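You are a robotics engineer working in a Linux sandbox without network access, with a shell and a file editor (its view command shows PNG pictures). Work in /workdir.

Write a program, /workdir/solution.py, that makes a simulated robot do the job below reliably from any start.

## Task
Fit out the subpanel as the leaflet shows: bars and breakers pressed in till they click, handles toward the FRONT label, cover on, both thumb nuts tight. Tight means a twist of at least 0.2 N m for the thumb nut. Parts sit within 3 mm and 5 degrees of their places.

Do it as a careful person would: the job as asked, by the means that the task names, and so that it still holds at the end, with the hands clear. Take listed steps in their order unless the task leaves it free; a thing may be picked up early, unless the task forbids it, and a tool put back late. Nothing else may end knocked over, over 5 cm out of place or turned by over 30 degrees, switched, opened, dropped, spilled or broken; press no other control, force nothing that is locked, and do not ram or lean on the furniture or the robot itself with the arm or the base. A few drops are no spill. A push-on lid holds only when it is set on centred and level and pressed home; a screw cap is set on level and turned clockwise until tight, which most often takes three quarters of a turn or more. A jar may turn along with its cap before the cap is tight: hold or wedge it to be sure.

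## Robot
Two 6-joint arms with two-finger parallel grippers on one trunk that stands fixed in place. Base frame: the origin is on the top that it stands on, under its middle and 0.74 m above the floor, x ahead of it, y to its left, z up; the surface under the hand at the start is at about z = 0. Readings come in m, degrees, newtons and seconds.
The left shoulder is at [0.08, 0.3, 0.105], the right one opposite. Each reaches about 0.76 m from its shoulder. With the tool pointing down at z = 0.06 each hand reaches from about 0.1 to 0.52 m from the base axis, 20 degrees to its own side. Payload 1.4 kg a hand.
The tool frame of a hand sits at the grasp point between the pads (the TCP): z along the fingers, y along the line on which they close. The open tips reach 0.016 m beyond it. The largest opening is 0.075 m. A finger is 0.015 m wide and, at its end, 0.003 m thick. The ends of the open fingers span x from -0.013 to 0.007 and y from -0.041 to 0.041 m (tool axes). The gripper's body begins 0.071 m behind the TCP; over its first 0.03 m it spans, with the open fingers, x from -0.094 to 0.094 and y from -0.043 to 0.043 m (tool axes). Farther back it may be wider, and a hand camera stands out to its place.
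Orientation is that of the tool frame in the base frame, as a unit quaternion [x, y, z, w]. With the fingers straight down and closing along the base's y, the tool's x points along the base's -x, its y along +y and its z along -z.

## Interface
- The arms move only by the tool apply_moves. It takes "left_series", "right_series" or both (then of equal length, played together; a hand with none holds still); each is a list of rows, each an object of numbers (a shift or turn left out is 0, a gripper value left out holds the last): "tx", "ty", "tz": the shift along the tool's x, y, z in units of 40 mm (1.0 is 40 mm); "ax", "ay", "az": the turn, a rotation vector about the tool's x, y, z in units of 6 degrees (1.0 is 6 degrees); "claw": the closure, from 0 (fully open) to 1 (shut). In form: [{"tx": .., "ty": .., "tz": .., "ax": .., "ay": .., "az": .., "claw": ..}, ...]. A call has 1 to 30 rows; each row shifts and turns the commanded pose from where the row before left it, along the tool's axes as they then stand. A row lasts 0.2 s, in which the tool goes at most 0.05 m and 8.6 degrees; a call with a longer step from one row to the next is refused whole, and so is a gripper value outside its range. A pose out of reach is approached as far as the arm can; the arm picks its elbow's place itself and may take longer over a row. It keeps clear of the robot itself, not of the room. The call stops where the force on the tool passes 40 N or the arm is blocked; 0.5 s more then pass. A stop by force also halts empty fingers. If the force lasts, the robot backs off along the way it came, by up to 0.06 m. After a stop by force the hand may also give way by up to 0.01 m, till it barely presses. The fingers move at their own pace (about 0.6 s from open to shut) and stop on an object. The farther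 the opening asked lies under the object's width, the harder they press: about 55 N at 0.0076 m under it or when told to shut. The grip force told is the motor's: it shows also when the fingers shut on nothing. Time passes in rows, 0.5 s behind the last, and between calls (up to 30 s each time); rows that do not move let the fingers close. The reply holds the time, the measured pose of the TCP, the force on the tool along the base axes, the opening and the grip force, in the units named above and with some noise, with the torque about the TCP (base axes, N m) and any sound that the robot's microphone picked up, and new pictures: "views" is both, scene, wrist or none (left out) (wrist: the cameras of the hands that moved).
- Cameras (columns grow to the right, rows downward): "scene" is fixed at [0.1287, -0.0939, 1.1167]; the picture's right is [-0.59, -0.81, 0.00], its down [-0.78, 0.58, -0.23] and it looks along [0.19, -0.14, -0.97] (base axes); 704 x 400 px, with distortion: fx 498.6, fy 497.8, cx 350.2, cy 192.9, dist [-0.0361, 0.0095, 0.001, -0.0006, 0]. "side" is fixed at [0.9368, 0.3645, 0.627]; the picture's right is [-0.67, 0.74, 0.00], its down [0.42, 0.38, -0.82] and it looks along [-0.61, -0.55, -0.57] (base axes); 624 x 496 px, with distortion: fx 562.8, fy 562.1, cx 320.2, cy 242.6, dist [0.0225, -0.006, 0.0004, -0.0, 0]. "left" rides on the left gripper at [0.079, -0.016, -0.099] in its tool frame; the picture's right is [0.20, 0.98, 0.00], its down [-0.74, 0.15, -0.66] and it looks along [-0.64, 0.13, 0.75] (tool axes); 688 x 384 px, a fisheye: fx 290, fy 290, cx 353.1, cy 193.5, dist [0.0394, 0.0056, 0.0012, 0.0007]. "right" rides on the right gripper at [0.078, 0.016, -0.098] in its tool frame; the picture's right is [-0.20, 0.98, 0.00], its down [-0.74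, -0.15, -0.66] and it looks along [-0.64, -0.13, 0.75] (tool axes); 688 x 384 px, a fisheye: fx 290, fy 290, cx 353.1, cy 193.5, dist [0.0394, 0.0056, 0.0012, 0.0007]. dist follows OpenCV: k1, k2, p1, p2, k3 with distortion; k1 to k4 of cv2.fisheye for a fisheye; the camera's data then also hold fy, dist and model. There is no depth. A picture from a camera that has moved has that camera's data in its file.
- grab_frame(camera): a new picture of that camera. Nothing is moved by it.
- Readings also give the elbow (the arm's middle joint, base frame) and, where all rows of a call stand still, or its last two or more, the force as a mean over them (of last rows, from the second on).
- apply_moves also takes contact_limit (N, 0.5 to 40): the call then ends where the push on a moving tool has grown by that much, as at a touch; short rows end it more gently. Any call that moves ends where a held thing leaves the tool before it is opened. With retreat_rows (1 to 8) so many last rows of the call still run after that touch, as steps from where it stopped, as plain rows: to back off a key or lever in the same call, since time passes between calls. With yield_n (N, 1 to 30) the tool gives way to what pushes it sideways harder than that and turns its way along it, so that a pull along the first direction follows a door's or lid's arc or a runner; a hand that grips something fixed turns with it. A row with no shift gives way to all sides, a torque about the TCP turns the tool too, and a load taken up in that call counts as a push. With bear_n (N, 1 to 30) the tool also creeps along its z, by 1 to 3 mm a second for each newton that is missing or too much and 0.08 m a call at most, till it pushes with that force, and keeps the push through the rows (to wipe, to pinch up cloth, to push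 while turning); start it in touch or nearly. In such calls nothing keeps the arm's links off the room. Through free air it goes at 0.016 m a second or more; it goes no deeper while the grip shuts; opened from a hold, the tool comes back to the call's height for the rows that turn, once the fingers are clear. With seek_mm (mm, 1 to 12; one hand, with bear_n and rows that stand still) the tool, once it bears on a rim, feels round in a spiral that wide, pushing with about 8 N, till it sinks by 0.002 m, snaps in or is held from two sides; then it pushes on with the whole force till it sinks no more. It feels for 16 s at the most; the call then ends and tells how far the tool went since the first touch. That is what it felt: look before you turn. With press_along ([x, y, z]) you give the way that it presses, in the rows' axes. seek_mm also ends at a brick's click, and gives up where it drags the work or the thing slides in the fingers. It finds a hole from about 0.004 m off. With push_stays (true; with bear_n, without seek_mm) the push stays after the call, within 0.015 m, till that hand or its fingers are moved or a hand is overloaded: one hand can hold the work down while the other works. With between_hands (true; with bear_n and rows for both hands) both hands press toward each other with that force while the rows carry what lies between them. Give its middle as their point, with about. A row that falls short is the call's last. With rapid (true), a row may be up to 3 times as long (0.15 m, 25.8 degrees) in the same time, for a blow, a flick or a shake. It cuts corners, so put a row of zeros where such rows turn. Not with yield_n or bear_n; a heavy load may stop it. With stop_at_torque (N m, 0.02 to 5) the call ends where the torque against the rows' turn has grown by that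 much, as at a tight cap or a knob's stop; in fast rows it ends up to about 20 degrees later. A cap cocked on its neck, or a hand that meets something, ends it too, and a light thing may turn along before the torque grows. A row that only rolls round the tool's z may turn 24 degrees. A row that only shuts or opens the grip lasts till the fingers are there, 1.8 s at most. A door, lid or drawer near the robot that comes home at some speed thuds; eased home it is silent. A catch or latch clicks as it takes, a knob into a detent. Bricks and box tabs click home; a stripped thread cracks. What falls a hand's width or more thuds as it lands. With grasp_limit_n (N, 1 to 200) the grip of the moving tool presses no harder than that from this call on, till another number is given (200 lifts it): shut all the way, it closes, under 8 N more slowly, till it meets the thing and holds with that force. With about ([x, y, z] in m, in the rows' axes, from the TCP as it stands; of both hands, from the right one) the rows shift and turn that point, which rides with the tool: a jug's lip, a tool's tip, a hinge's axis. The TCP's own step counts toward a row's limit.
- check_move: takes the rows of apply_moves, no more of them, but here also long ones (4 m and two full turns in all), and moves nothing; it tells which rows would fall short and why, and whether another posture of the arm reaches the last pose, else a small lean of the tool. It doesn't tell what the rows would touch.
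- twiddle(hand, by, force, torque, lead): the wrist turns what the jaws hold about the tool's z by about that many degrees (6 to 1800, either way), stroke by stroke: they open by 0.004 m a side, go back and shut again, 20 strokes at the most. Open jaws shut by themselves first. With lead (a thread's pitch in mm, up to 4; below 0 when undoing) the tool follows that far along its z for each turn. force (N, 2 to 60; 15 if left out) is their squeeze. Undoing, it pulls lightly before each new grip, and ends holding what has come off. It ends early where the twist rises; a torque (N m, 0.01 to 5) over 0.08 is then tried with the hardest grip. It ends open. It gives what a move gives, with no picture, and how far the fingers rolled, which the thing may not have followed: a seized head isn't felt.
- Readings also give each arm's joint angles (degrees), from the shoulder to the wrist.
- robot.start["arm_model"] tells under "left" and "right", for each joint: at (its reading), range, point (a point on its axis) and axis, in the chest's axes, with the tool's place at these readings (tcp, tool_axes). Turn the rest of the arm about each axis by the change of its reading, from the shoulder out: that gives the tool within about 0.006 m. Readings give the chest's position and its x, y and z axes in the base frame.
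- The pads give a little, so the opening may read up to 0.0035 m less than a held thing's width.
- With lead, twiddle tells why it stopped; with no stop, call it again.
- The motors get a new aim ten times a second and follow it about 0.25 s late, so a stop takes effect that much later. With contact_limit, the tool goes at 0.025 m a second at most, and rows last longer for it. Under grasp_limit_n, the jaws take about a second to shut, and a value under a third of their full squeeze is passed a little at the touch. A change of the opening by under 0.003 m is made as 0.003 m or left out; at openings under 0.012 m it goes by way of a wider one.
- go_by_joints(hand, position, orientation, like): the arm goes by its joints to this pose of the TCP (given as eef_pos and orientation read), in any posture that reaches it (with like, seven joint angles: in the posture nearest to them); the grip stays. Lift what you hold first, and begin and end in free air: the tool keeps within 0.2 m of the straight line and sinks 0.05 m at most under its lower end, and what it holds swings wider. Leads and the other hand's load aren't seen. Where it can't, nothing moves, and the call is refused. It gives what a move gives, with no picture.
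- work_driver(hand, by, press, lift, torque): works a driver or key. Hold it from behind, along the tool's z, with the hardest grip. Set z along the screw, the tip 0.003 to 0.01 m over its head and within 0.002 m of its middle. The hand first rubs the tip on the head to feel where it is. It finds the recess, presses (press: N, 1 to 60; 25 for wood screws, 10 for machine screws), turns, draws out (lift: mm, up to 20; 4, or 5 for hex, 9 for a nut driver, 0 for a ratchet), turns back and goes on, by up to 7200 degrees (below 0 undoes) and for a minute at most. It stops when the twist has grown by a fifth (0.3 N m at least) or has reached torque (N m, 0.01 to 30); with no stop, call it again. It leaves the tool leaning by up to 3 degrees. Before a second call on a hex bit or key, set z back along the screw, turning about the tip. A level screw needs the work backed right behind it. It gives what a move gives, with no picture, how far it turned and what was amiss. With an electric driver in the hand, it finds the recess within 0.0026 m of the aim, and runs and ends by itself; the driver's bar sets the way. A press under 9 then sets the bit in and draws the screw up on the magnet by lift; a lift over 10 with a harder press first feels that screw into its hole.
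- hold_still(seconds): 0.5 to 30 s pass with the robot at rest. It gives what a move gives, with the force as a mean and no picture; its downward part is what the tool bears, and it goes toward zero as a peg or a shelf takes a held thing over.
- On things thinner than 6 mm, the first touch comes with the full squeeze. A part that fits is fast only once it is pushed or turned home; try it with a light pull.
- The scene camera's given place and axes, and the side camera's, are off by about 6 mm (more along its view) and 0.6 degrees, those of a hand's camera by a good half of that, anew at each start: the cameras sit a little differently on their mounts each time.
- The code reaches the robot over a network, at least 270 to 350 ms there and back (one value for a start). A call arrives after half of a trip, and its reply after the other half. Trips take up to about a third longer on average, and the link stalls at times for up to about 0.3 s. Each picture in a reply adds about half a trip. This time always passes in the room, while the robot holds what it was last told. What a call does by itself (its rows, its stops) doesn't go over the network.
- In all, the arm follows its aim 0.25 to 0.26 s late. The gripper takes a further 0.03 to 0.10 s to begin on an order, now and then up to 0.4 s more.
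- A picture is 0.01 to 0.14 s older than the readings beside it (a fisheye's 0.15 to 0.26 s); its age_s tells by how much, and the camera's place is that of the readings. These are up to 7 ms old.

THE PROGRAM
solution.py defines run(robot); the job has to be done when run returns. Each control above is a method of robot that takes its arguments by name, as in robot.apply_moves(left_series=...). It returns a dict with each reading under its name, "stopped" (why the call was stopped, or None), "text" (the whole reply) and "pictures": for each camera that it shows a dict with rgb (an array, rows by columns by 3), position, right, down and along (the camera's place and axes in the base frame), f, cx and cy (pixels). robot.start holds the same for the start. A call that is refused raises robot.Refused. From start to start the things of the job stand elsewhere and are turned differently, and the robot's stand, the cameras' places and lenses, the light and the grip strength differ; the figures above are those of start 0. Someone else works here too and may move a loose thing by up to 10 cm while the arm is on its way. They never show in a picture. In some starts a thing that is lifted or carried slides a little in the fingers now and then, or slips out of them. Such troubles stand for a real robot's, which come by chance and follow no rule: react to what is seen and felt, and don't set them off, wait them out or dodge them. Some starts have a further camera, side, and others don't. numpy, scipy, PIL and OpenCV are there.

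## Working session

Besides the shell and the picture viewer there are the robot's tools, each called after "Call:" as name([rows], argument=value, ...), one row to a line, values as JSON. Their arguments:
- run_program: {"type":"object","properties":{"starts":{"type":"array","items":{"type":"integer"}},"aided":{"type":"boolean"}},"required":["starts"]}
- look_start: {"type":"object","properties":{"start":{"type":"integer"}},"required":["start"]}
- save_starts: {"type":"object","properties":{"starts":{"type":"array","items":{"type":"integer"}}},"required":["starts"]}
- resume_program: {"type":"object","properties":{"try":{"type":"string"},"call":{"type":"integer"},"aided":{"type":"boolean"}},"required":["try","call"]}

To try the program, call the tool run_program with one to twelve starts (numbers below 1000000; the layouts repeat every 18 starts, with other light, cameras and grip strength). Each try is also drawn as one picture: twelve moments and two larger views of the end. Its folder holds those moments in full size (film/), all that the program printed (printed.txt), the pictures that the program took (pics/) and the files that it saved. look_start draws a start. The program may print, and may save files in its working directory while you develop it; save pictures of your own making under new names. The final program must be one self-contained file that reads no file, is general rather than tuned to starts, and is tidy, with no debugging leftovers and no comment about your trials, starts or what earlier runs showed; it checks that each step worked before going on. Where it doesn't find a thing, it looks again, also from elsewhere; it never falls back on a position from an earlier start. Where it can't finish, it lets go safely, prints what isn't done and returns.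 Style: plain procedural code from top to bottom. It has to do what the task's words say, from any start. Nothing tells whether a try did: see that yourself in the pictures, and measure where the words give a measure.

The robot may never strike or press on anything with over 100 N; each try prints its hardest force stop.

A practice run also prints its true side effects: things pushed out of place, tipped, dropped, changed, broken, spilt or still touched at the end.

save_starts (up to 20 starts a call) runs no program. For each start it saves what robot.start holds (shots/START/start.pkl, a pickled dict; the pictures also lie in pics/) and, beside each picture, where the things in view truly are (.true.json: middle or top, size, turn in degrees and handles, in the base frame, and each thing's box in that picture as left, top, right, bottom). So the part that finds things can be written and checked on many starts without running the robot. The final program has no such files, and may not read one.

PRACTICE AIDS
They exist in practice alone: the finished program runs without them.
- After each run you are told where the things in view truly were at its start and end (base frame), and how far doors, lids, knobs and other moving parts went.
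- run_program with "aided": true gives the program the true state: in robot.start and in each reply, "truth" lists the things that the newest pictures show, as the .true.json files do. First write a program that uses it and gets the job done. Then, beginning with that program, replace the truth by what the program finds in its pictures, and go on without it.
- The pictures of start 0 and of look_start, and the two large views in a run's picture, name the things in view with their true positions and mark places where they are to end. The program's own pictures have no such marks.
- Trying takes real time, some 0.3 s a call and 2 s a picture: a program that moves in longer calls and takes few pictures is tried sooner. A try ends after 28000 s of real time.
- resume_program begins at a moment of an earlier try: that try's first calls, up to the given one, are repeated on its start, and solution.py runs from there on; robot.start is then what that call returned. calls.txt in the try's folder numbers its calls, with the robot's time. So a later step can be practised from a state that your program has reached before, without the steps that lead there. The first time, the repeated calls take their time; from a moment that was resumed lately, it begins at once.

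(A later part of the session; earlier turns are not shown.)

```bash
cd /workdir; python dev/tv.py 031 | cut -c1-1150; grep -n "== cover" runs/031_start69/trace.txt | head -3
```

```text
031_start64 |0 SURVEY 47:real 241 |47 si0R >1 |75 br0R >0 |99 re0R >3 |126 re0R >4 |150 ye0R >10 |177 gr0R >2 |208 bl0R >5 |231 bl0R >12 |259 re0R >11 |286 bl0R >8 |314 re0L >t0 |332 re0R >9 |365 bl2L !372:fingers did not get round |375 ye2R >t2 |396 ye2L >t0 |417 ye0R >6 |444 bl2R >t2 |462 bl2R >t0 |478 bl0R >7 |502 co0R >13 |525 nu0R/6 >14 550:tighten |616 nu0R >t0 |634 nu0R >15 663:tighten !774:The subpanel is fitted out. END real 2140 cpu 197 t 2026

031_start65 |0 SURVEY 50:real 244 |50 si0R >1 |80 br0R >0 |107 re0R >3 |131 re0R >11 |164 re0R >4 |193 ye0R >10 |217 ye0R >6 |244 bl0R/6 >12 |270 gr0R >t0 |286 gr0R >2 |316 bl0R >t0 |332 bl0R >5 |357 re0L >t0 |376 re0R >9 |406 bl2R >t0 |422 bl0R >8 |451 bl2R >t2 |467 bl2R >t0 |485 bl0R >7 |510 co0R >13 |539 nu0R >15 568:tighten |646 nu0R >14 672:tighten !762:The subpanel is fitted out. END real 2166 cpu 193 t 1990

031_start66 |0 SURVEY 39:real 206 |39 br0R >0 |65 si1R >t1 |81 si1R >t4 |97 si4R !107:fingers did not get round |110 si4R >t0 |132 si0R >1 |159 re0R >11 |186 ye0R >10 |211 bl0R >12 |236 bl0R >8 |265 gr0R >2 |294 ye0R >6 |318 re0R >3 |348 re0R >4 |372 re0R >9 |401 bl0R >t0 |418 bl0R >7 |449 bl2R LOST blue [159. -30.  12.] !452:blue is not seen |455 SURVEY 464:real 1188 |464 bl0R >5 |492 co0R >13 |527 nu0R >15 553:tighten |623 nu0R/6 >14 649:tighten !736:The subpanel is fitted out. END real 2021 cpu 158 t 1851

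031_start67 |0 SURVEY 40:real 196 |40 br0L >0 |70 si0R >1 |96 ye0R >10 LOST yellow [ 300. -353.   89.] !105:a has slipped out of fingers |108 SURVEY 116:real 367 |116 re0R >11 |144 bl0R >12 |170 ye0R >6 |198 re0L >3 |223 re0L >4 |251 bl0R >t0 |269 bl0R >8 |297 bl0R >t0 |316 bl0R >7 |343 gr0R >t0 |360 gr0L >2 |387 re0L >t0 |403 re0R >9 |431 bl0R >t0 |448 bl0R >5 |475 ye0R >t0 LOST yellow [ 374. -307.   38.] !485:a has slipped out of fingers |488 SURVEY 495:real 1276 |495 ye0R >10 |518 co0R >13 |547 nu0R >15 570:tighten |640 nu0L >14 667:tighten !737:The subpanel is fitted out. END real 2058 cpu 182 t 1993

031_start68 |0 SURVEY 93:real 363 |93 si0R >1 |120 br0L/6 >0 |153 bl0R >12 |184 re0R >11 |213 re0R >9 |243 re0L >3 |270 re0L >4 |296 bl0R >8 |323 bl0L >5 |354 ye0L >t0 |370 ye0R >10 |398 gr0R >t0 |414 gr0L >2 |442 bl2R LOST blue [ 402. -402.   12.] !447:blue is not seen |450 SURVEY 456:real 1240 |456 ye2R >t0 |472 ye0R >6 |503 bl2R >t0 |519 bl0R >7 |544 co0R >13 |571 nu0L >14 600:tighten |670 nu0R >15 697:tighten !778:The subpanel is fitted out. END real 2170 cpu 213 t 2131

031_start69 |0 SURVEY 60:real 343 |60 si0R >1 |84 br0L/6 >0 |121 bl0R >12 |151 re0R >11 |178 re0R >3 |206 ye0R >10 |234 bl0R >5 |257 ye0R >6 |284 re0R >4 |312 gr0R >t0 |328 gr0R >2 |356 bl0R >t0 |372 bl0R >8 |401 re2R >t2 |417 re2R >t0 |438 re0R >9 |462 bl2R >t2 |480 bl2R >t0 |496 bl0R >7 |523 co0R/6 >13 !557:cover does not go over its studs >13 !586:cover does not go over its studs >13 !612:cover does not go over its studs >13 !642:cover does not go over its studs >13 !671:cover does not go over its studs >13 !700:cover does not go over its studs >13 !729:cover does not go over its studs >13 !758:cover does not go over its studs >13 !787:cover does not go over its studs >13 !816:cover does not go over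 its studs >13 !839:cover does not go over its studs >13 !868:cover does not go over its studs >13 !897:cover does not go over its studs >13 !926:cover does not go over its studs >13 !955:cover does not go over its studs >13 !984:cover does not go over its studs >13 !1013:cover does not go over its studs >13 !1042:cover does not go over its studs >13 !1071:cover does not go over its studs >13 !1100:cover does not go over its studs >13 

031_start70 |0 SURVEY 47:real 258 |47 si0R >1 |75 br0R >0 |100 re0R >3 |130 re0R >11 |158 ye0R >10 |185 re0R >4 |215 bl0R >12 |239 bl0R >5 |262 ye0R >6 |286 gr0R >2 |312 re0R >t0 |329 re0R LOST red [371.  -8.  32.] !336:a has slipped out of fingers |339 SURVEY 349:real 981 |349 bl0R >t0 |365 bl0R >8 |393 bl2R >t0 |409 bl0R >7 |437 re2L LOST red [372. -13.  12.] !446:fingers did not close on red as th |449 SURVEY 458:real 1228 |458 re2R/6 LOST red [368.  -9.  12.] !462:red is not seen |465 SURVEY 474:real 1265 |474 re2R >t0 |493 re0R >9 |518 co0R >13 |547 nu0R/6 >14 573:tighten |645 nu0R/6 >15 680:tighten !750:The subpanel is fitted out. END real 2091 cpu 195 t 1989

031_start71 |0 SURVEY 68:real 335 |68 br0R >0 |97 si0R >1 |124 re0R >4 |150 bl0R >5 |175 ye0R >6 |205 bl0R >8 |234 bl0R >12 |267 ye0R >10 |297 re0R/6 >3 |321 bl0R >t0 |338 bl0R >7 |367 re0L >t0 |386 re0R >9 |413 re0R/6 >11 |441 gr2R >t2 |457 gr2R >t0 |473 gr0R >2 |506 co0R >13 |532 nu0R >15 552:tighten |622 nu0L >14 651:tighten !723:The subpanel is fitted out. END real 2034 cpu 200 t 1905

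352:[523] == cover st0 [ 387 -286] right g0/6 cost 1.1 real 1432 cpu 198 t 1288
```

```bash
cd /workdir && wc -l src/*.py && cat src/80_handling.py src/90_main.py
```

```text
   153 src/10_geometry.py
   125 src/20_shapes.py
   191 src/30_belief.py
   271 src/40_vision.py
   192 src/50_room.py
   175 src/55_motion.py
    68 src/60_grasps.py
   334 src/65_finding.py
   121 src/67_fallen.py
   190 src/70_survey.py
   234 src/75_planning.py
   378 src/80_handling.py
    95 src/90_main.py
  2527 total
# ---------------------------------------------------------------- picking up and setting down

FULL_GRIP = 200


def refute(thing):
    """Give up a thing that is not as it seemed, and be slower to believe in its like at that place."""
    room["refuted"].append((thing["kind"], where(thing)[:2, 3]))
    lose(thing)


def confirm(robot, arm, wanted):
    """Look, and make sure that these things are where they are thought to be."""
    for _ in range(2):
        picture, fits = look(robot, arm, wanted)
        strays = [thing for thing, fit in zip(wanted, fits) if not (fit and fit["good"])]
        if not strays:
            return picture
    if strays[0] is enclosure():
        room["surveyed"] = False
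    elif not is_held(strays[0]) and not strays[0]["seated"]:
        refute(strays[0])
    raise Setback(f"the {strays[0]['kind']} part is not seen where it should be")


def settle_on(robot, arm, goal):
    """Go down the last stretch to a pose. If the arm comes to rest off it, go down again and allow for that."""
    aim = goal
    for attempt in range(3):
        glide(robot, arm, aim, 0.006, load=UNLOADED)
        miss = (where(arm) - goal)[:3, 3]
        if norm(miss) > 0.012:
            break
        if norm(miss / (0.0035, 0.0035, 0.0035 if miss[Z] < 0 else 0.002)) < 1 + attempt / 2:
            return
        aim = shift(*-0.8 * miss) @ aim
        if norm(miss[:2]) > 0.0025 or miss[Z] < 0:
            hover(robot, arm, aim, 0.012)
    raise Setback("the fingers did not get round the part")


def close_on(robot, arm, part, grasp):
    """Shut the fingers on a part, which centres it between them, and check by their opening that they have it."""
    send(robot, arm, [], claw=1.0, still=2, grasp_limit_n=FULL_GRIP)
    if not -0.005 < arm["width"] - grasp["width"] < 0.004:
        refute(part)
        raise Setback(f"the fingers did not close on the {part['kind']} part as they should")
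    twist = to_twist(inv(where(arm) @ PINCH) @ where(part) @ grasp["pose"] @ PINCH)
    pose = PINCH @ from_twist(twist * (1, 0, 1, not is_thin(grasp), 1, 0)) @ inv(grasp["pose"] @ PINCH)
    part["taken from"] = where(part)
    part.pop("fell at", None)
    roll = 0.7 if part["kind"] in BARS else 1.5 + abs(np.degrees(twist[3])) / 3
    reset_frame(part, arm, pose, about_tcp(pose, 1.5, 0.4, 1.5, roll, 2, 0.4))
    arm.update(holds=part, grasp=grasp, latched=False)


def open_up(robot, arm, gap, parent=None):
    """Let go; the part then rests on the table, or in its parent."""
    part, arm["holds"] = arm["holds"], None
    reset_frame(part, parent, inv(where(parent)) @ where(part), spread(1.5, 1.5, 1.5, 1.5, 1.5, 1.5))
    send(robot, arm, [], claw=claw_for(arm["width"] + gap), still=2, grasp_limit_n=FULL_GRIP)


def lookalikes(part):
    """A bar's or a nut's pose, and then the others in which it would look much the same from afar."""
    pose, middle = where(part), shift(*part["shape"]["middle"])
    poses = pose @ middle @ spin(X, np.arange(0, 360, 180 if part["kind"] == "nut" else 90)) @ inv(middle)
    poses = poses @ spin(Z, 180 * (poses[:, Z, Y] < -0.7))
    if part["kind"] == "nut":
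        stances = np.r_[STANCES["nut"][:2], spin(Z, np.arange(0, 360, 20)) @ STANCES["nut"][2]]
        poses = np.r_[poses, shift(*(pose @ middle)[:2, 3]) @ stances]
    lowest = transform(poses, part["shape"]["points"])[..., Z].min(1)
    return shift(z=lowest[0] - lowest) @ poses


def truer_pose(picture, camera, part):
    """A pose of a bar or a nut that the picture bears out clearly better than the one believed; or None."""
    poses, evidence = lookalikes(part), []
    for pose in poses:
        prior = on_table(pose, 2.5, 0.01 if is_round(part["kind"], pose) else 4) + spread(1.5, 1.5, 1.5, 0.7, 0.7, 0.7)
        fit = fit_pose(picture, scenery(camera, [part]), part, inv(where(camera)) @ pose, prior)
        evidence.append(fit["count"] * (fit["support"] - 0.45) if fit else 0)
    evidence[0] += max(8, 0.22 * evidence[0])
    return poses[np.argmax(evidence)] if np.argmax(evidence) else None


def recognise(picture, camera, part):
    """Make sure, from close by, of a breaker's colour and the way its handle points, and of which side is up.

    A bar on end shows too little for that. At every third try the fingers are left to tell.
    """
    kind, pose = part["kind"], None
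    on_end = kind in BARS and abs(where(part)[Z, X]) > 0.9
    if kind in PAINT:
        kind, turn = identify(compare(picture, camera, [part]), kind, relative(part, camera)[0])
        pose = where(part) @ spin(Z, turn) if (kind, turn) != (part["kind"], 0) else None
    elif kind != "cover" and not on_end and len(part["failures"]) % 3:
        pose = truer_pose(picture, camera, part)
    if pose is not None:
        part.update(kind=kind, shape=SHAPES[kind])
        reset_frame(part, None, pose, on_table(pose, 3, 0.01 if is_round(kind, pose) else 5) + part["fallen"] * TUMBLED)
        raise Setback(f"the {kind} part is not of the colour, or not the way round, that it seemed")


def pick(robot, plan):
    """Fetch a part as planned, looking at it from above, from near by and in the fingers."""
    arm, part, grasp = plan["arm"], plan["part"], plan["grasp"]
    part["failures"].append((arm["hand"], grasp["number"]))
    turn_frame(part, plan["side"])
    take_turn(robot, arm)
    goal = where(part) @ plan["approach"]
    clear = -headroom(widen(height_map(), 0.012), goal[None], hand_points(arm["hand"], grasp["opening"]))[0] + 0.012
    travel(robot, arm, goal, max(clear, 0.045), claw=claw_for(grasp["opening"]), grasp_limit_n=FULL_GRIP)
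    recognise(confirm(robot, arm, [part]), cameras[arm["hand"]], part)
    aside = where(part)[:3, Z] * (0.01, 0.01, 0) * (not part["fallen"])  # clear of the shoulders of a part that lies
    aside -= goal[:3, Y] * (aside @ goal[:3, Y])
    for rise in (0.04, 0.018, 0.018, 0.018)[int(clear < 0.06):]:
        hover(robot, arm, shift(*aside) @ where(part) @ plan["approach"], rise)
        confirm(robot, arm, [part])
        if rise < 0.02 and norm((where(arm) - where(part) @ plan["approach"])[:2, 3] - aside[:2]) < 0.005:
            break
    settle_on(robot, arm, where(part) @ plan["approach"])
    close_on(robot, arm, part, grasp)
    lift(robot, arm, 0.03)
    look(robot, arm, [part])
    part.update(failures=[], fallen=False)


def hover(robot, arm, goal, rise):
    """Move the tool straight to so much above a pose."""
    joints = raised(arm, goal, rise)
    if joints is None:
        raise Setback("a pose is out of reach")
    move(robot, arm, joints, 0.012)


def rest_on_table(part):
    """Take it that a part which was let go has settled into the stance nearest to its pose."""
    pose = where(part)
    stance = max(STANCES[part["kind"]], key=lambda s: s[Z, :3] @ pose[Z, :3])
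    pose = levelled(pose, stance)
    reset_frame(part, None, pose, on_table(pose, 2, 0.01 if is_round(part["kind"], pose) else 3))


def set_down(robot, arm, pose):
    """Set the held part on the table in this pose and check that it stays so."""
    part = arm["holds"]
    room["shunned"].append(pose[:2, 3])
    travel(robot, arm, pose @ inv(part["pose"]), 0.025)
    look(robot, arm, [part])
    glide(robot, arm, shift(z=0.006) @ pose @ inv(part["pose"]), 0.008)
    glide(robot, arm, pose @ inv(part["pose"]), 0.004, load=2.5 * DOWNWARD)
    move(robot, arm, arm["joints"], load=UNLOADED)
    open_up(robot, arm, 0.018)
    rest_on_table(part)
    lift(robot, arm, 0.04)
    room["shunned"].pop()
    confirm(robot, arm, [part])


# ---------------------------------------------------------------- fitting the parts in

def tool_for(arm, pose):
    """The tool's pose, or poses, that give the held part this pose in the enclosure."""
    return where(enclosure()) @ pose @ inv(arm["holds"]["pose"])


def offset_from(part, pose):
    """The twist from a pose in the enclosure to a part, in the enclosure's axes."""
    at = shift(*pose[:3, 3])
    return to_twist(inv(where(enclosure()) @ at) @ where(part) @ inv(pose) @ at)


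def line_up(robot, arm, pose, rises, tolerance):
    """Bring the held part down over a pose in the enclosure, looking at both at each of these heights."""
    part = arm["holds"]
    travel(robot, arm, tool_for(arm, pose), rises[0])
    confirm(robot, arm, [part, enclosure()])
    for higher, rise in zip(rises, rises[1:]):
        for attempt in range(4):
            if attempt:
                glide(robot, arm, tool_for(arm, shift(z=min(higher, rise + 0.012)) @ pose), 0.008)
            goal = tool_for(arm, shift(z=rise) @ pose)
            glide(robot, arm, goal, 0.005, contact_limit=22)
            if (where(arm) - goal)[Z, 3] > 0.007 or apart(where(arm), goal)[0] > 0.015:
                raise Setback(f"something is in the way of the {part['kind']} part")
            confirm(robot, arm, [part, enclosure()])
            miss = offset_from(part, shift(z=rise) @ pose)
            if norm(miss[:2]) + part["shape"]["radius"] * abs(miss[5]) / 2 < tolerance * (1 + attempt / 3):
                break


def bear_on(robot, arm, poses, force, point=(0, 0, 0), step=0.005):
    """Take the held part through poses in the enclosure while a point of it pushes with a force along its axes."""
    poses = np.reshape(poses, (-1, 4, 4))
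    tools, base = tool_for(arm, poses), where(enclosure())
    force = np.tile(base[:3, :3] @ force, (len(poses), 1))
    levers = transform(base @ poses, [point])[:, 0] - tools[:, :3, 3]
    return move(robot, arm, joints_for(arm, tools), step, load=np.c_[force, np.cross(levers, force)], still=1)


def press_home(robot, arm, tool, forces):
    """Push down at a pose of the tool, harder and harder, till a click is heard."""
    for force in forces:
        if arm["latched"] or move(robot, arm, joints_for(arm, tool), 0.006, load=force * DOWNWARD, still=1)["stopped"]:
            break
    move(robot, arm, joints_for(arm, tool), 0.008, load=3 * DOWNWARD)


def fit_breaker(robot, arm, goal):
    """Set a breaker on its blade, then press on its shoulders: fingers that still held it could lever it off again."""
    part, pose = arm["holds"], goal["pose"]
    line_up(robot, arm, goal["aside"] @ pose, (0.075, 0.06, 0.02), 0.0014)
    glide(robot, arm, tool_for(arm, goal["aside"] @ pose), 0.004, load=UNLOADED)
    for force in (4, 9, 14):
        bear_on(robot, arm, pose, (0, 0, -force))
        if offset_from(part, pose)[Z] < 0.0025:
            break
    else:
        raise Setback(f"the {part['kind']} breaker does not go onto its blade")
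    bear_on(robot, arm, pose, (0, 0, -1))
    flip = 180 * (part["pose"][Y, Y] < 0)
    open_up(robot, arm, 0.008, enclosure())
    tool = where(enclosure()) @ pose @ shift(z=0.04 + FINGERTIP) @ spin(Z, flip) @ DOWN
    glide(robot, arm, tool, 0.004, load=UNLOADED)
    press_home(robot, arm, tool, (14, 22, 29, 36, 42, 48))


def fit_bar(robot, arm, goal):
    """The pockets leave no play, so one corner goes in first, is slid against their walls, and the rest follows."""
    pitch, roll, corner = BAR_PITCH, BAR_ROLL, transform(goal["turn"], BAR_CORNER * goal["corner"])
    line_up(robot, arm, tipped(goal, pitch, roll, (0.0035, 0.003, 0)), (0.04, 0.02, 0.009), 0.0015)
    glide(robot, arm, tool_for(arm, tipped(goal, pitch, roll, (0.0035, 0.003, 0.0015))), 0.004, load=UNLOADED)
    stages = [([tipped(goal, pitch, roll, (0, 0.003, 0.002))], (4, 0, 1), corner),
              ([tipped(goal, pitch, roll, (0, 0.001, 0.001))], (2, 3.5, 3), corner),
              ([tipped(goal, pitch * k / 3, roll, (0, 0.001, 0.001)) for k in (2, 1)], (4, 2, 1.5), corner),
              ([tipped(goal, 0, roll, (0, 0.001, 0.001), yaw) for yaw in (0, 1, -0.5, 1, 0)], (4, 2, 3), corner / 2),
              ([tipped(goal, 0, roll * k / 3) for k in (3, 2, 1, 0)], (1.5, 1.5, 6), (0, 0, 0))]
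    for poses, force, point in stages:
        bear_on(robot, arm, poses, force * (goal["corner"] - (0, 0, 1)), point)
    press_home(robot, arm, tool_for(arm, goal["pose"]), (10, 16, 24))
    if not arm["latched"]:
        raise Setback(f"the {arm['holds']['kind']} bar did not click in")
    open_up(robot, arm, 0.009, enclosure())


def fit_cover(robot, arm, goal):
    """Lower the cover over the studs and the breakers' noses, rocking it a little so that it doesn't jam."""
    part, pose = arm["holds"], goal["aside"] @ goal["pose"]
    line_up(robot, arm, pose, (0.05, 0.036, 0.02), 0.001)
    glide(robot, arm, tool_for(arm, shift(z=0.008) @ pose), 0.004, load=UNLOADED)
    rocking = [shift(z=0.004) @ pose @ spin(X, a) @ spin(Y, b / 2) @ spin(Z, (a + b) / 3) for a, b in circle(2, 6)]
    bear_on(robot, arm, [*rocking, *rocking, goal["pose"]], (0, 0, -3))
    if offset_from(part, goal["pose"])[Z] > 0.006:
        raise Setback("the cover does not go over its studs")
    move(robot, arm, arm["joints"], load=UNLOADED)
    open_up(robot, arm, 0.013, enclosure())
    reset_frame(part, enclosure(), goal["pose"], spread(1, 1, 1, 0.5, 0.3, 0.3))


def joined(shape, part, pose):
    """A shape with a part built into it."""
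    return assemble(shape["solids"] + [solid(1000 * transform(pose, s["points"]), s["colour"]) for s in part["solids"]])


def fit_in(robot, arm, goal):
    """Put the held part into its seat, let go, and look whether it sits there."""
    part, seat, pose = arm["holds"], goal["seat"], goal["pose"]
    {"cover": fit_cover, "brass": fit_bar, "silver": fit_bar}.get(seat["kind"], fit_breaker)(robot, arm, goal)
    lift(robot, arm, 0.04)
    look(robot, arm, [part, enclosure()])
    miss = offset_from(part, pose)
    astray = max(norm(miss[:3]) / 0.003, part["shape"]["radius"] * norm(miss[3:]) / 0.004) > 1
    if astray if seat["kind"] == "cover" else not arm["latched"]:
        raise Setback(f"the {part['kind']} part does not sit in its place")
    SHAPES["enclosure"] = joined(SHAPES["enclosure"], part["shape"], pose)
    seat.update(part=part, done=True)
    part["seated"] = True
    if seat["kind"] != "cover":
        enclosure()["shape"] = SHAPES["enclosure"]
        things[:] = [thing for thing in things if thing is not part]


# ---------------------------------------------------------------- the thumb nuts

NUT_GRASP = GRASPS["nut"][0]
NUT_PERCH = 0.0065  # how high over its seat a nut rests before its thread has taken


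def around_stud(arm, seat, start, end):
    """Joint readings that roll the fingers round a nut, clockwise from above, between two angles of the last joint."""
    axis = where(enclosure()) @ shift(*seat["pose"][:2, 3], seat["part"]["pose"][Z, 3])
    joints = joints_for(arm, axis @ spin(Z, np.arange(360.0, -360, -4)) @ NUT_GRASP["pose"])
    within = room_in_joints(joints) > 1
    if not within.any():
        raise Setback("a nut is out of reach")
    first = np.where(within, np.abs(joints[:, 5] - start), np.inf)[:90].argmin()
    return joints[first:first + max(np.argmax((joints[first:, 5] > end) | ~within[first:]), 1)]


def has_taken(robot, arm, perched):
    """Give the held nut a first turn on its stud, and try with a light pull whether its thread has taken."""
    bear_on(robot, arm, perched @ spin(Z, -np.arange(0.0, 121, 5)), (0, 0, -5), step=0.03)
    bear_on(robot, arm, shift(z=0.004) @ perched @ spin(Z, -120), (0, 0, 3))
    return offset_from(arm["holds"], perched)[Z] < 0.003


def start_nut(robot, arm, goal):
    """Set the held nut on its stud. Where it comes down on the stud's tip, tap around till it sinks lower."""
    nut, seat, pose = arm["holds"], goal["seat"], goal["pose"]
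    line_up(robot, arm, pose, (0.045, 0.028, 0.016), 0.001)
    tip = np.inf
    for aside in [(0, 0), *circle(0.0013, 5), *circle(0.0024, 7)]:
        perched = shift(*aside, NUT_PERCH) @ pose
        if tip < np.inf:
            lift(robot, arm, 0.006)
            glide(robot, arm, tool_for(arm, shift(z=0.014) @ perched), 0.02)
        glide(robot, arm, tool_for(arm, shift(z=-0.001) @ perched), 0.004, load=UNLOADED)
        bear_on(robot, arm, perched, (0, 0, -4))
        height = offset_from(nut, pose)[Z]
        if height < tip - 0.002:
            if has_taken(robot, arm, perched):
                break
            tip = height
    else:
        raise Setback("the nut did not take on its stud")
    height = offset_from(nut, pose)[Z]
    move(robot, arm, arm["joints"], load=UNLOADED)
    open_up(robot, arm, 0.012, enclosure())
    reset_frame(nut, enclosure(), seat["pose"] @ shift(z=height), spread(0.3, 0.3, 1, 0.3, 0.3, 0.01))
    nut["seated"], seat["part"] = True, nut


def return_to_nut(robot, seat):
    """Bring the open fingers of the better placed arm round a nut that is on its stud. Returns that arm."""
    nut = seat["part"]
    arm = min(arms.values(), key=lambda a: abs(norm(where(nut)[:2, 3] - shoulder(a["hand"])[:2]) - 0.27))
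    take_turn(robot, arm)
    for rise in (0.04, 0.018):
        goal = tool_at(arm, around_stud(arm, seat, 0, 0)[0])
        travel(robot, arm, goal, rise, claw=claw_for(0.04), grasp_limit_n=FULL_GRIP)
        confirm(robot, arm, [nut, enclosure()])
    settle_on(robot, arm, tool_at(arm, around_stud(arm, seat, 0, 0)[0]))
    return arm


def twist_tight(robot, arm, stroke):
    """Go through a stroke in small steps, and tell whether the twist has grown to well over what counts as tight."""
    twists = [0.0]
    for joints in stroke:
        reply = move(robot, arm, joints, 0.01, load=2 * DOWNWARD, still=2)
        twists.append(reply[arm["hand"] + "_wrist_torque"][Z])
        if min(twists[-2:]) > 0.42 or min(twists[-5:]) > 0.3:
            return True
    return False


def tighten(robot, arm, seat):
    """Run a nut down its stud with a light grip, stroke by stroke; once it resists, twist it on with a hard one."""
    nut, resists = seat["part"], False
    for _ in range(30):
        move(robot, arm, around_stud(arm, seat, -100, arm["joints"][5])[::-1], 0.03)
        loosen(nut, spread(0.1, 0.1, 0.8, 0.1, 0.1, 0.01))
        confirm(robot, arm, [nut])
        stroke = around_stud(arm, seat, -100, 90)
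        send(robot, arm, [], claw=1.0, still=1, grasp_limit_n=FULL_GRIP if resists else 12)
        if resists:
            seat["done"] = twist_tight(robot, arm, stroke[1:13]) and offset_from(nut, seat["pose"])[Z] < 0.002
            resists = False
        else:
            resists = bool(move(robot, arm, stroke, 0.03, load=2 * DOWNWARD, stop_at_torque=0.12)["stopped"])
        if resists or seat["done"]:
            move(robot, arm, arm["joints"], load=UNLOADED)
        send(robot, arm, [], claw=claw_for(0.037), still=2, grasp_limit_n=FULL_GRIP)
        if seat["done"]:
            lift(robot, arm, 0.03)
            return
    raise Setback("a nut does not get tight")
# ---------------------------------------------------------------- the job

PATIENCE = 24  # moves in a row that may pass without a part getting into its seat


def next_plan():
    """A plan for a part that has fallen onto others, for one that is due, or for one that stands in its way."""
    fallen = [part for part in loose_parts() if part["fallen"]]
    due = [part for part in loose_parts() if is_due(part)]
    others = [part for part in loose_parts() if not is_due(part) and part["kind"] != "cover"]
    near = [part for part in others if any(apart(where(part), where(d))[0] < 0.11 for d in due)]
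    return choose_plan(fallen) or makeshift_plan(fallen) or choose_plan(due) or choose_plan(near) or makeshift_plan(due)


def deliver(robot, arm):
    """Take the held part to its seat, or set it down so that it is easier to fetch for that."""
    goal = choose_goal(arm)
    if not goal["seat"]:
        set_down(robot, arm, goal["pose"])
        return
    tries = len(goal["seat"]["failures"])
    goal["aside"] = shift(*circle(0.001 * (tries > 1), 7)[3 * tries % 7])  # in case the camera keeps erring one way
    goal["seat"]["failures"].append((arm["hand"], grasp_in_use(arm)["number"]))
    if goal["seat"]["kind"] == "nut":
        start_nut(robot, arm, goal)
        tighten(robot, arm, goal["seat"])
    else:
        fit_in(robot, arm, goal)


def advance(robot):
    """Do the next thing that the job needs."""
    if not room["surveyed"] or not enclosure():
        survey(robot)
    if not enclosure():
        raise Setback("the enclosure is not found")
    loose_nuts = [seat for seat in seats if seat["part"] and not seat["done"]]
    if loose_nuts:
        tighten(robot, return_to_nut(robot, loose_nuts[0]), loose_nuts[0])
        return
    if not any(arm["holds"] for arm in arms.values()):
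        plan = next_plan()
        if plan is None:
            for part in filter(is_due, loose_parts()):
                refute(part)
            room["surveyed"] = False
            raise Setback("no part that is due is found within reach")
        pick(robot, plan)
    deliver(robot, next(arm for arm in arms.values() if arm["holds"]))


def draw_back(robot):
    """Get the hands clear of whatever they were working on."""
    for arm in arms.values():
        if not is_parked(arm):
            move(robot, arm, arm["joints"], load=UNLOADED)
            if not arm["holds"]:
                send(robot, arm, [], claw=claw_for(arm["width"] + 0.012), still=2, grasp_limit_n=FULL_GRIP)
            lift(robot, arm, max(0.02, 0.13 - where(arm)[Z, 3]))
            if arm["holds"]:
                look(robot, arm, [arm["holds"]])


def attempt(robot, action, *arguments):
    """Carry out an action and tell whether it went through."""
    try:
        action(robot, *arguments)
    except (Setback, ValueError, robot.Refused) as trouble:
        print("Setback:", trouble)
        return False
    return True


def work(robot):
    idle = 0
    while idle < PATIENCE and not all(seat["done"] for seat in seats):
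        done = sum(seat["done"] for seat in seats)
        if not attempt(robot, advance):
            attempt(robot, draw_back)
        idle = 0 if sum(seat["done"] for seat in seats) > done else idle + 1


def run(robot):
    set_up(robot.start)
    seats[:] = list_seats()
    room["fixed"] = np.full(MAP_SIZE, UNSEEN_HEIGHT, np.float32)
    for hand, arm in arms.items():
        sight(robot.start["pictures"][hand], cameras[hand], arm)
    work(robot)
    for arm in arms.values():
        if arm["holds"]:
            attempt(robot, set_down, arm, arm["holds"]["taken from"])
        attempt(robot, park, arm)
    undone = [seat["kind"] for seat in seats if not seat["done"]]
    print("Not done: " + ", ".join(undone) if undone else "The subpanel is fitted out.")
```

```bash
cd /workdir && python dev/tv.py 031:69 515-600
```

```text
[515] bear [0 0 -4] F [0.4 -0.8 2.4] off [0.1 -0.3 0 0 -0.2 0.0]
[515] off [0.1 -0.3 0 0 -0.2 0.0]
[516] bear [0 0 -1] F [0 0.8 -1.0] off [-0.2 -0.2 0.3 0 -0.1 0]
[520] >> heard: snap
[523] look blu 0.93/1.9/568 enc 0.80/0.9/6197
[523] off [2.1 0.4 -0.6 0.5 -1.6 0.3]
[523] == cover st0 [ 387 -286] right g0/6 cost 1.1 real 1432 cpu 198 t 1288
[525] look cov 0.79/1.1/1075
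[527] look cov 0.86/0.5/1216
[528] down [-0.2 0.8 -0.7 5.9 -0.2 0]
[529] width 0.0127
[531] look cov 0.32/2.7/958 BAD
[531] goal 13 in hand [-0.1 0 0.4 0 -0.2 0.0]
[533] look cov 0.73/1.2/1081 enc 0.79/1.6/3270
[535] look cov 0.74/0.5/1043 enc 0.80/1.5/3210
[535] off [-1.1 2.3 -2.4 0.1 0.2 0.5]
[538] look cov 0.72/2.2/1048 enc 0.82/1.4/3232
[538] off [-0.6 2.6 0.5 0.9 0.2 0.0]
[541] look cov 0.72/2.9/1044 enc 0.80/0.8/3242
[541] off [-0.2 2.7 2.3 0.7 0 0]
[544] look cov 0.74/2.7/1046 enc 0.79/1.3/3251
[544] off [0.7 2.5 2.1 1.1 0.1 -0.1]
[546] look cov 0.70/1.9/1034 enc 0.75/1.0/2912
[546] off [2 -4.8 -1.2 -1 -0.3 -0.1]
[549] look cov 0.66/4.0/1038 enc 0.75/0.8/2894
[549] off [0.8 -4.6 -0.2 -0.9 -0.3 -0.1]
[552] look cov 0.71/3.3/1027 enc 0.78/1.0/2965
[552] off [0.5 -3.4 1.4 -0.7 -0.2 0.2]
[555] look cov 0.68/2.8/1035 enc 0.77/1.1/2966
[555] off [1.3 -3.8 0.6 -0.7 -0.1 -0.3]
[557] bear [0 0 -3] F [-0.6 -0.4 11.9] off [-1.3 4.4 12.5 -0.1 0.5 -0.3]
[557] off [1.3 -4.4 12.5 0.1 -0.5 -0.3]
[557] PRINT Setback: the cover does not go over its studs
[557] == draw back
[560] look cov 0.61/1.0/1071
[560] goal 13 in hand [-0.6 -0.4 0.9 1.1 -0.7 0.1]
[562] look cov 0.64/2.2/1073 enc 0.80/2.8/3041
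[564] look cov 0.74/3.3/1035 enc 0.81/1.0/3184
[564] off [0.5 1.5 -2.9 0.2 -0.2 0.4]
[567] look cov 0.72/1.2/1038 enc 0.80/1.7/3224
[567] off [1.1 1.6 -1 1.2 -0.2 -0.3]
[570] look cov 0.74/1.2/1042 enc 0.80/0.6/3224
[570] off [-1 2.6 2.3 0.8 0.2 0.1]
[573] look cov 0.72/0.5/1039 enc 0.81/1.2/3232
[573] off [-0.8 2.4 1.9 0.8 0.2 0.0]
[575] look cov 0.69/0.5/1033 enc 0.75/1.4/2908
[575] off [0.2 -4.3 -0.8 -0.8 -0.1 0.0]
[578] look cov 0.72/2.7/1023 enc 0.78/0.9/2960
[578] off [0.2 -3.3 1.5 -0.7 -0.1 0]
[581] look cov 0.71/2.0/1034 enc 0.79/0.7/2964
[581] off [0.7 -3.4 1 -0.8 -0.2 -0.2]
[584] look cov 0.71/1.4/1032 enc 0.76/0.8/2982
[584] off [0.3 -3.7 0 -0.9 -0.2 -0.1]
[586] bear [0 0 -3] F [1.3 0.4 11.1] off [-0.5 4.9 12.5 -0.2 -0.2 -0.1]
[586] off [0.5 -4.9 12.5 0.2 0.2 -0.1]
[586] PRINT Setback: the cover does not go over its studs
[586] == draw back
[589] look cov 0.64/4.7/1069
[589] goal 13 in hand [-0.7 -0.5 1 0.8 -0.6 0.1]
[591] look cov 0.70/1.9/1066 enc 0.79/2.5/3191
[593] look cov 0.72/4.0/1032 enc 0.83/0.9/3217
[593] off [0.2 2.1 -3.2 0.2 -0.2 0.3]
[596] look cov 0.74/1.2/1046 enc 0.81/0.5/3215
[596] off [-0.4 2.4 -0.9 1.2 -0.3 0.1]
[599] look cov 0.73/2.1/1046 enc 0.82/1.0/3254
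[599] off [-0.6 3.3 2.1 1 0.4 -0.1]
```

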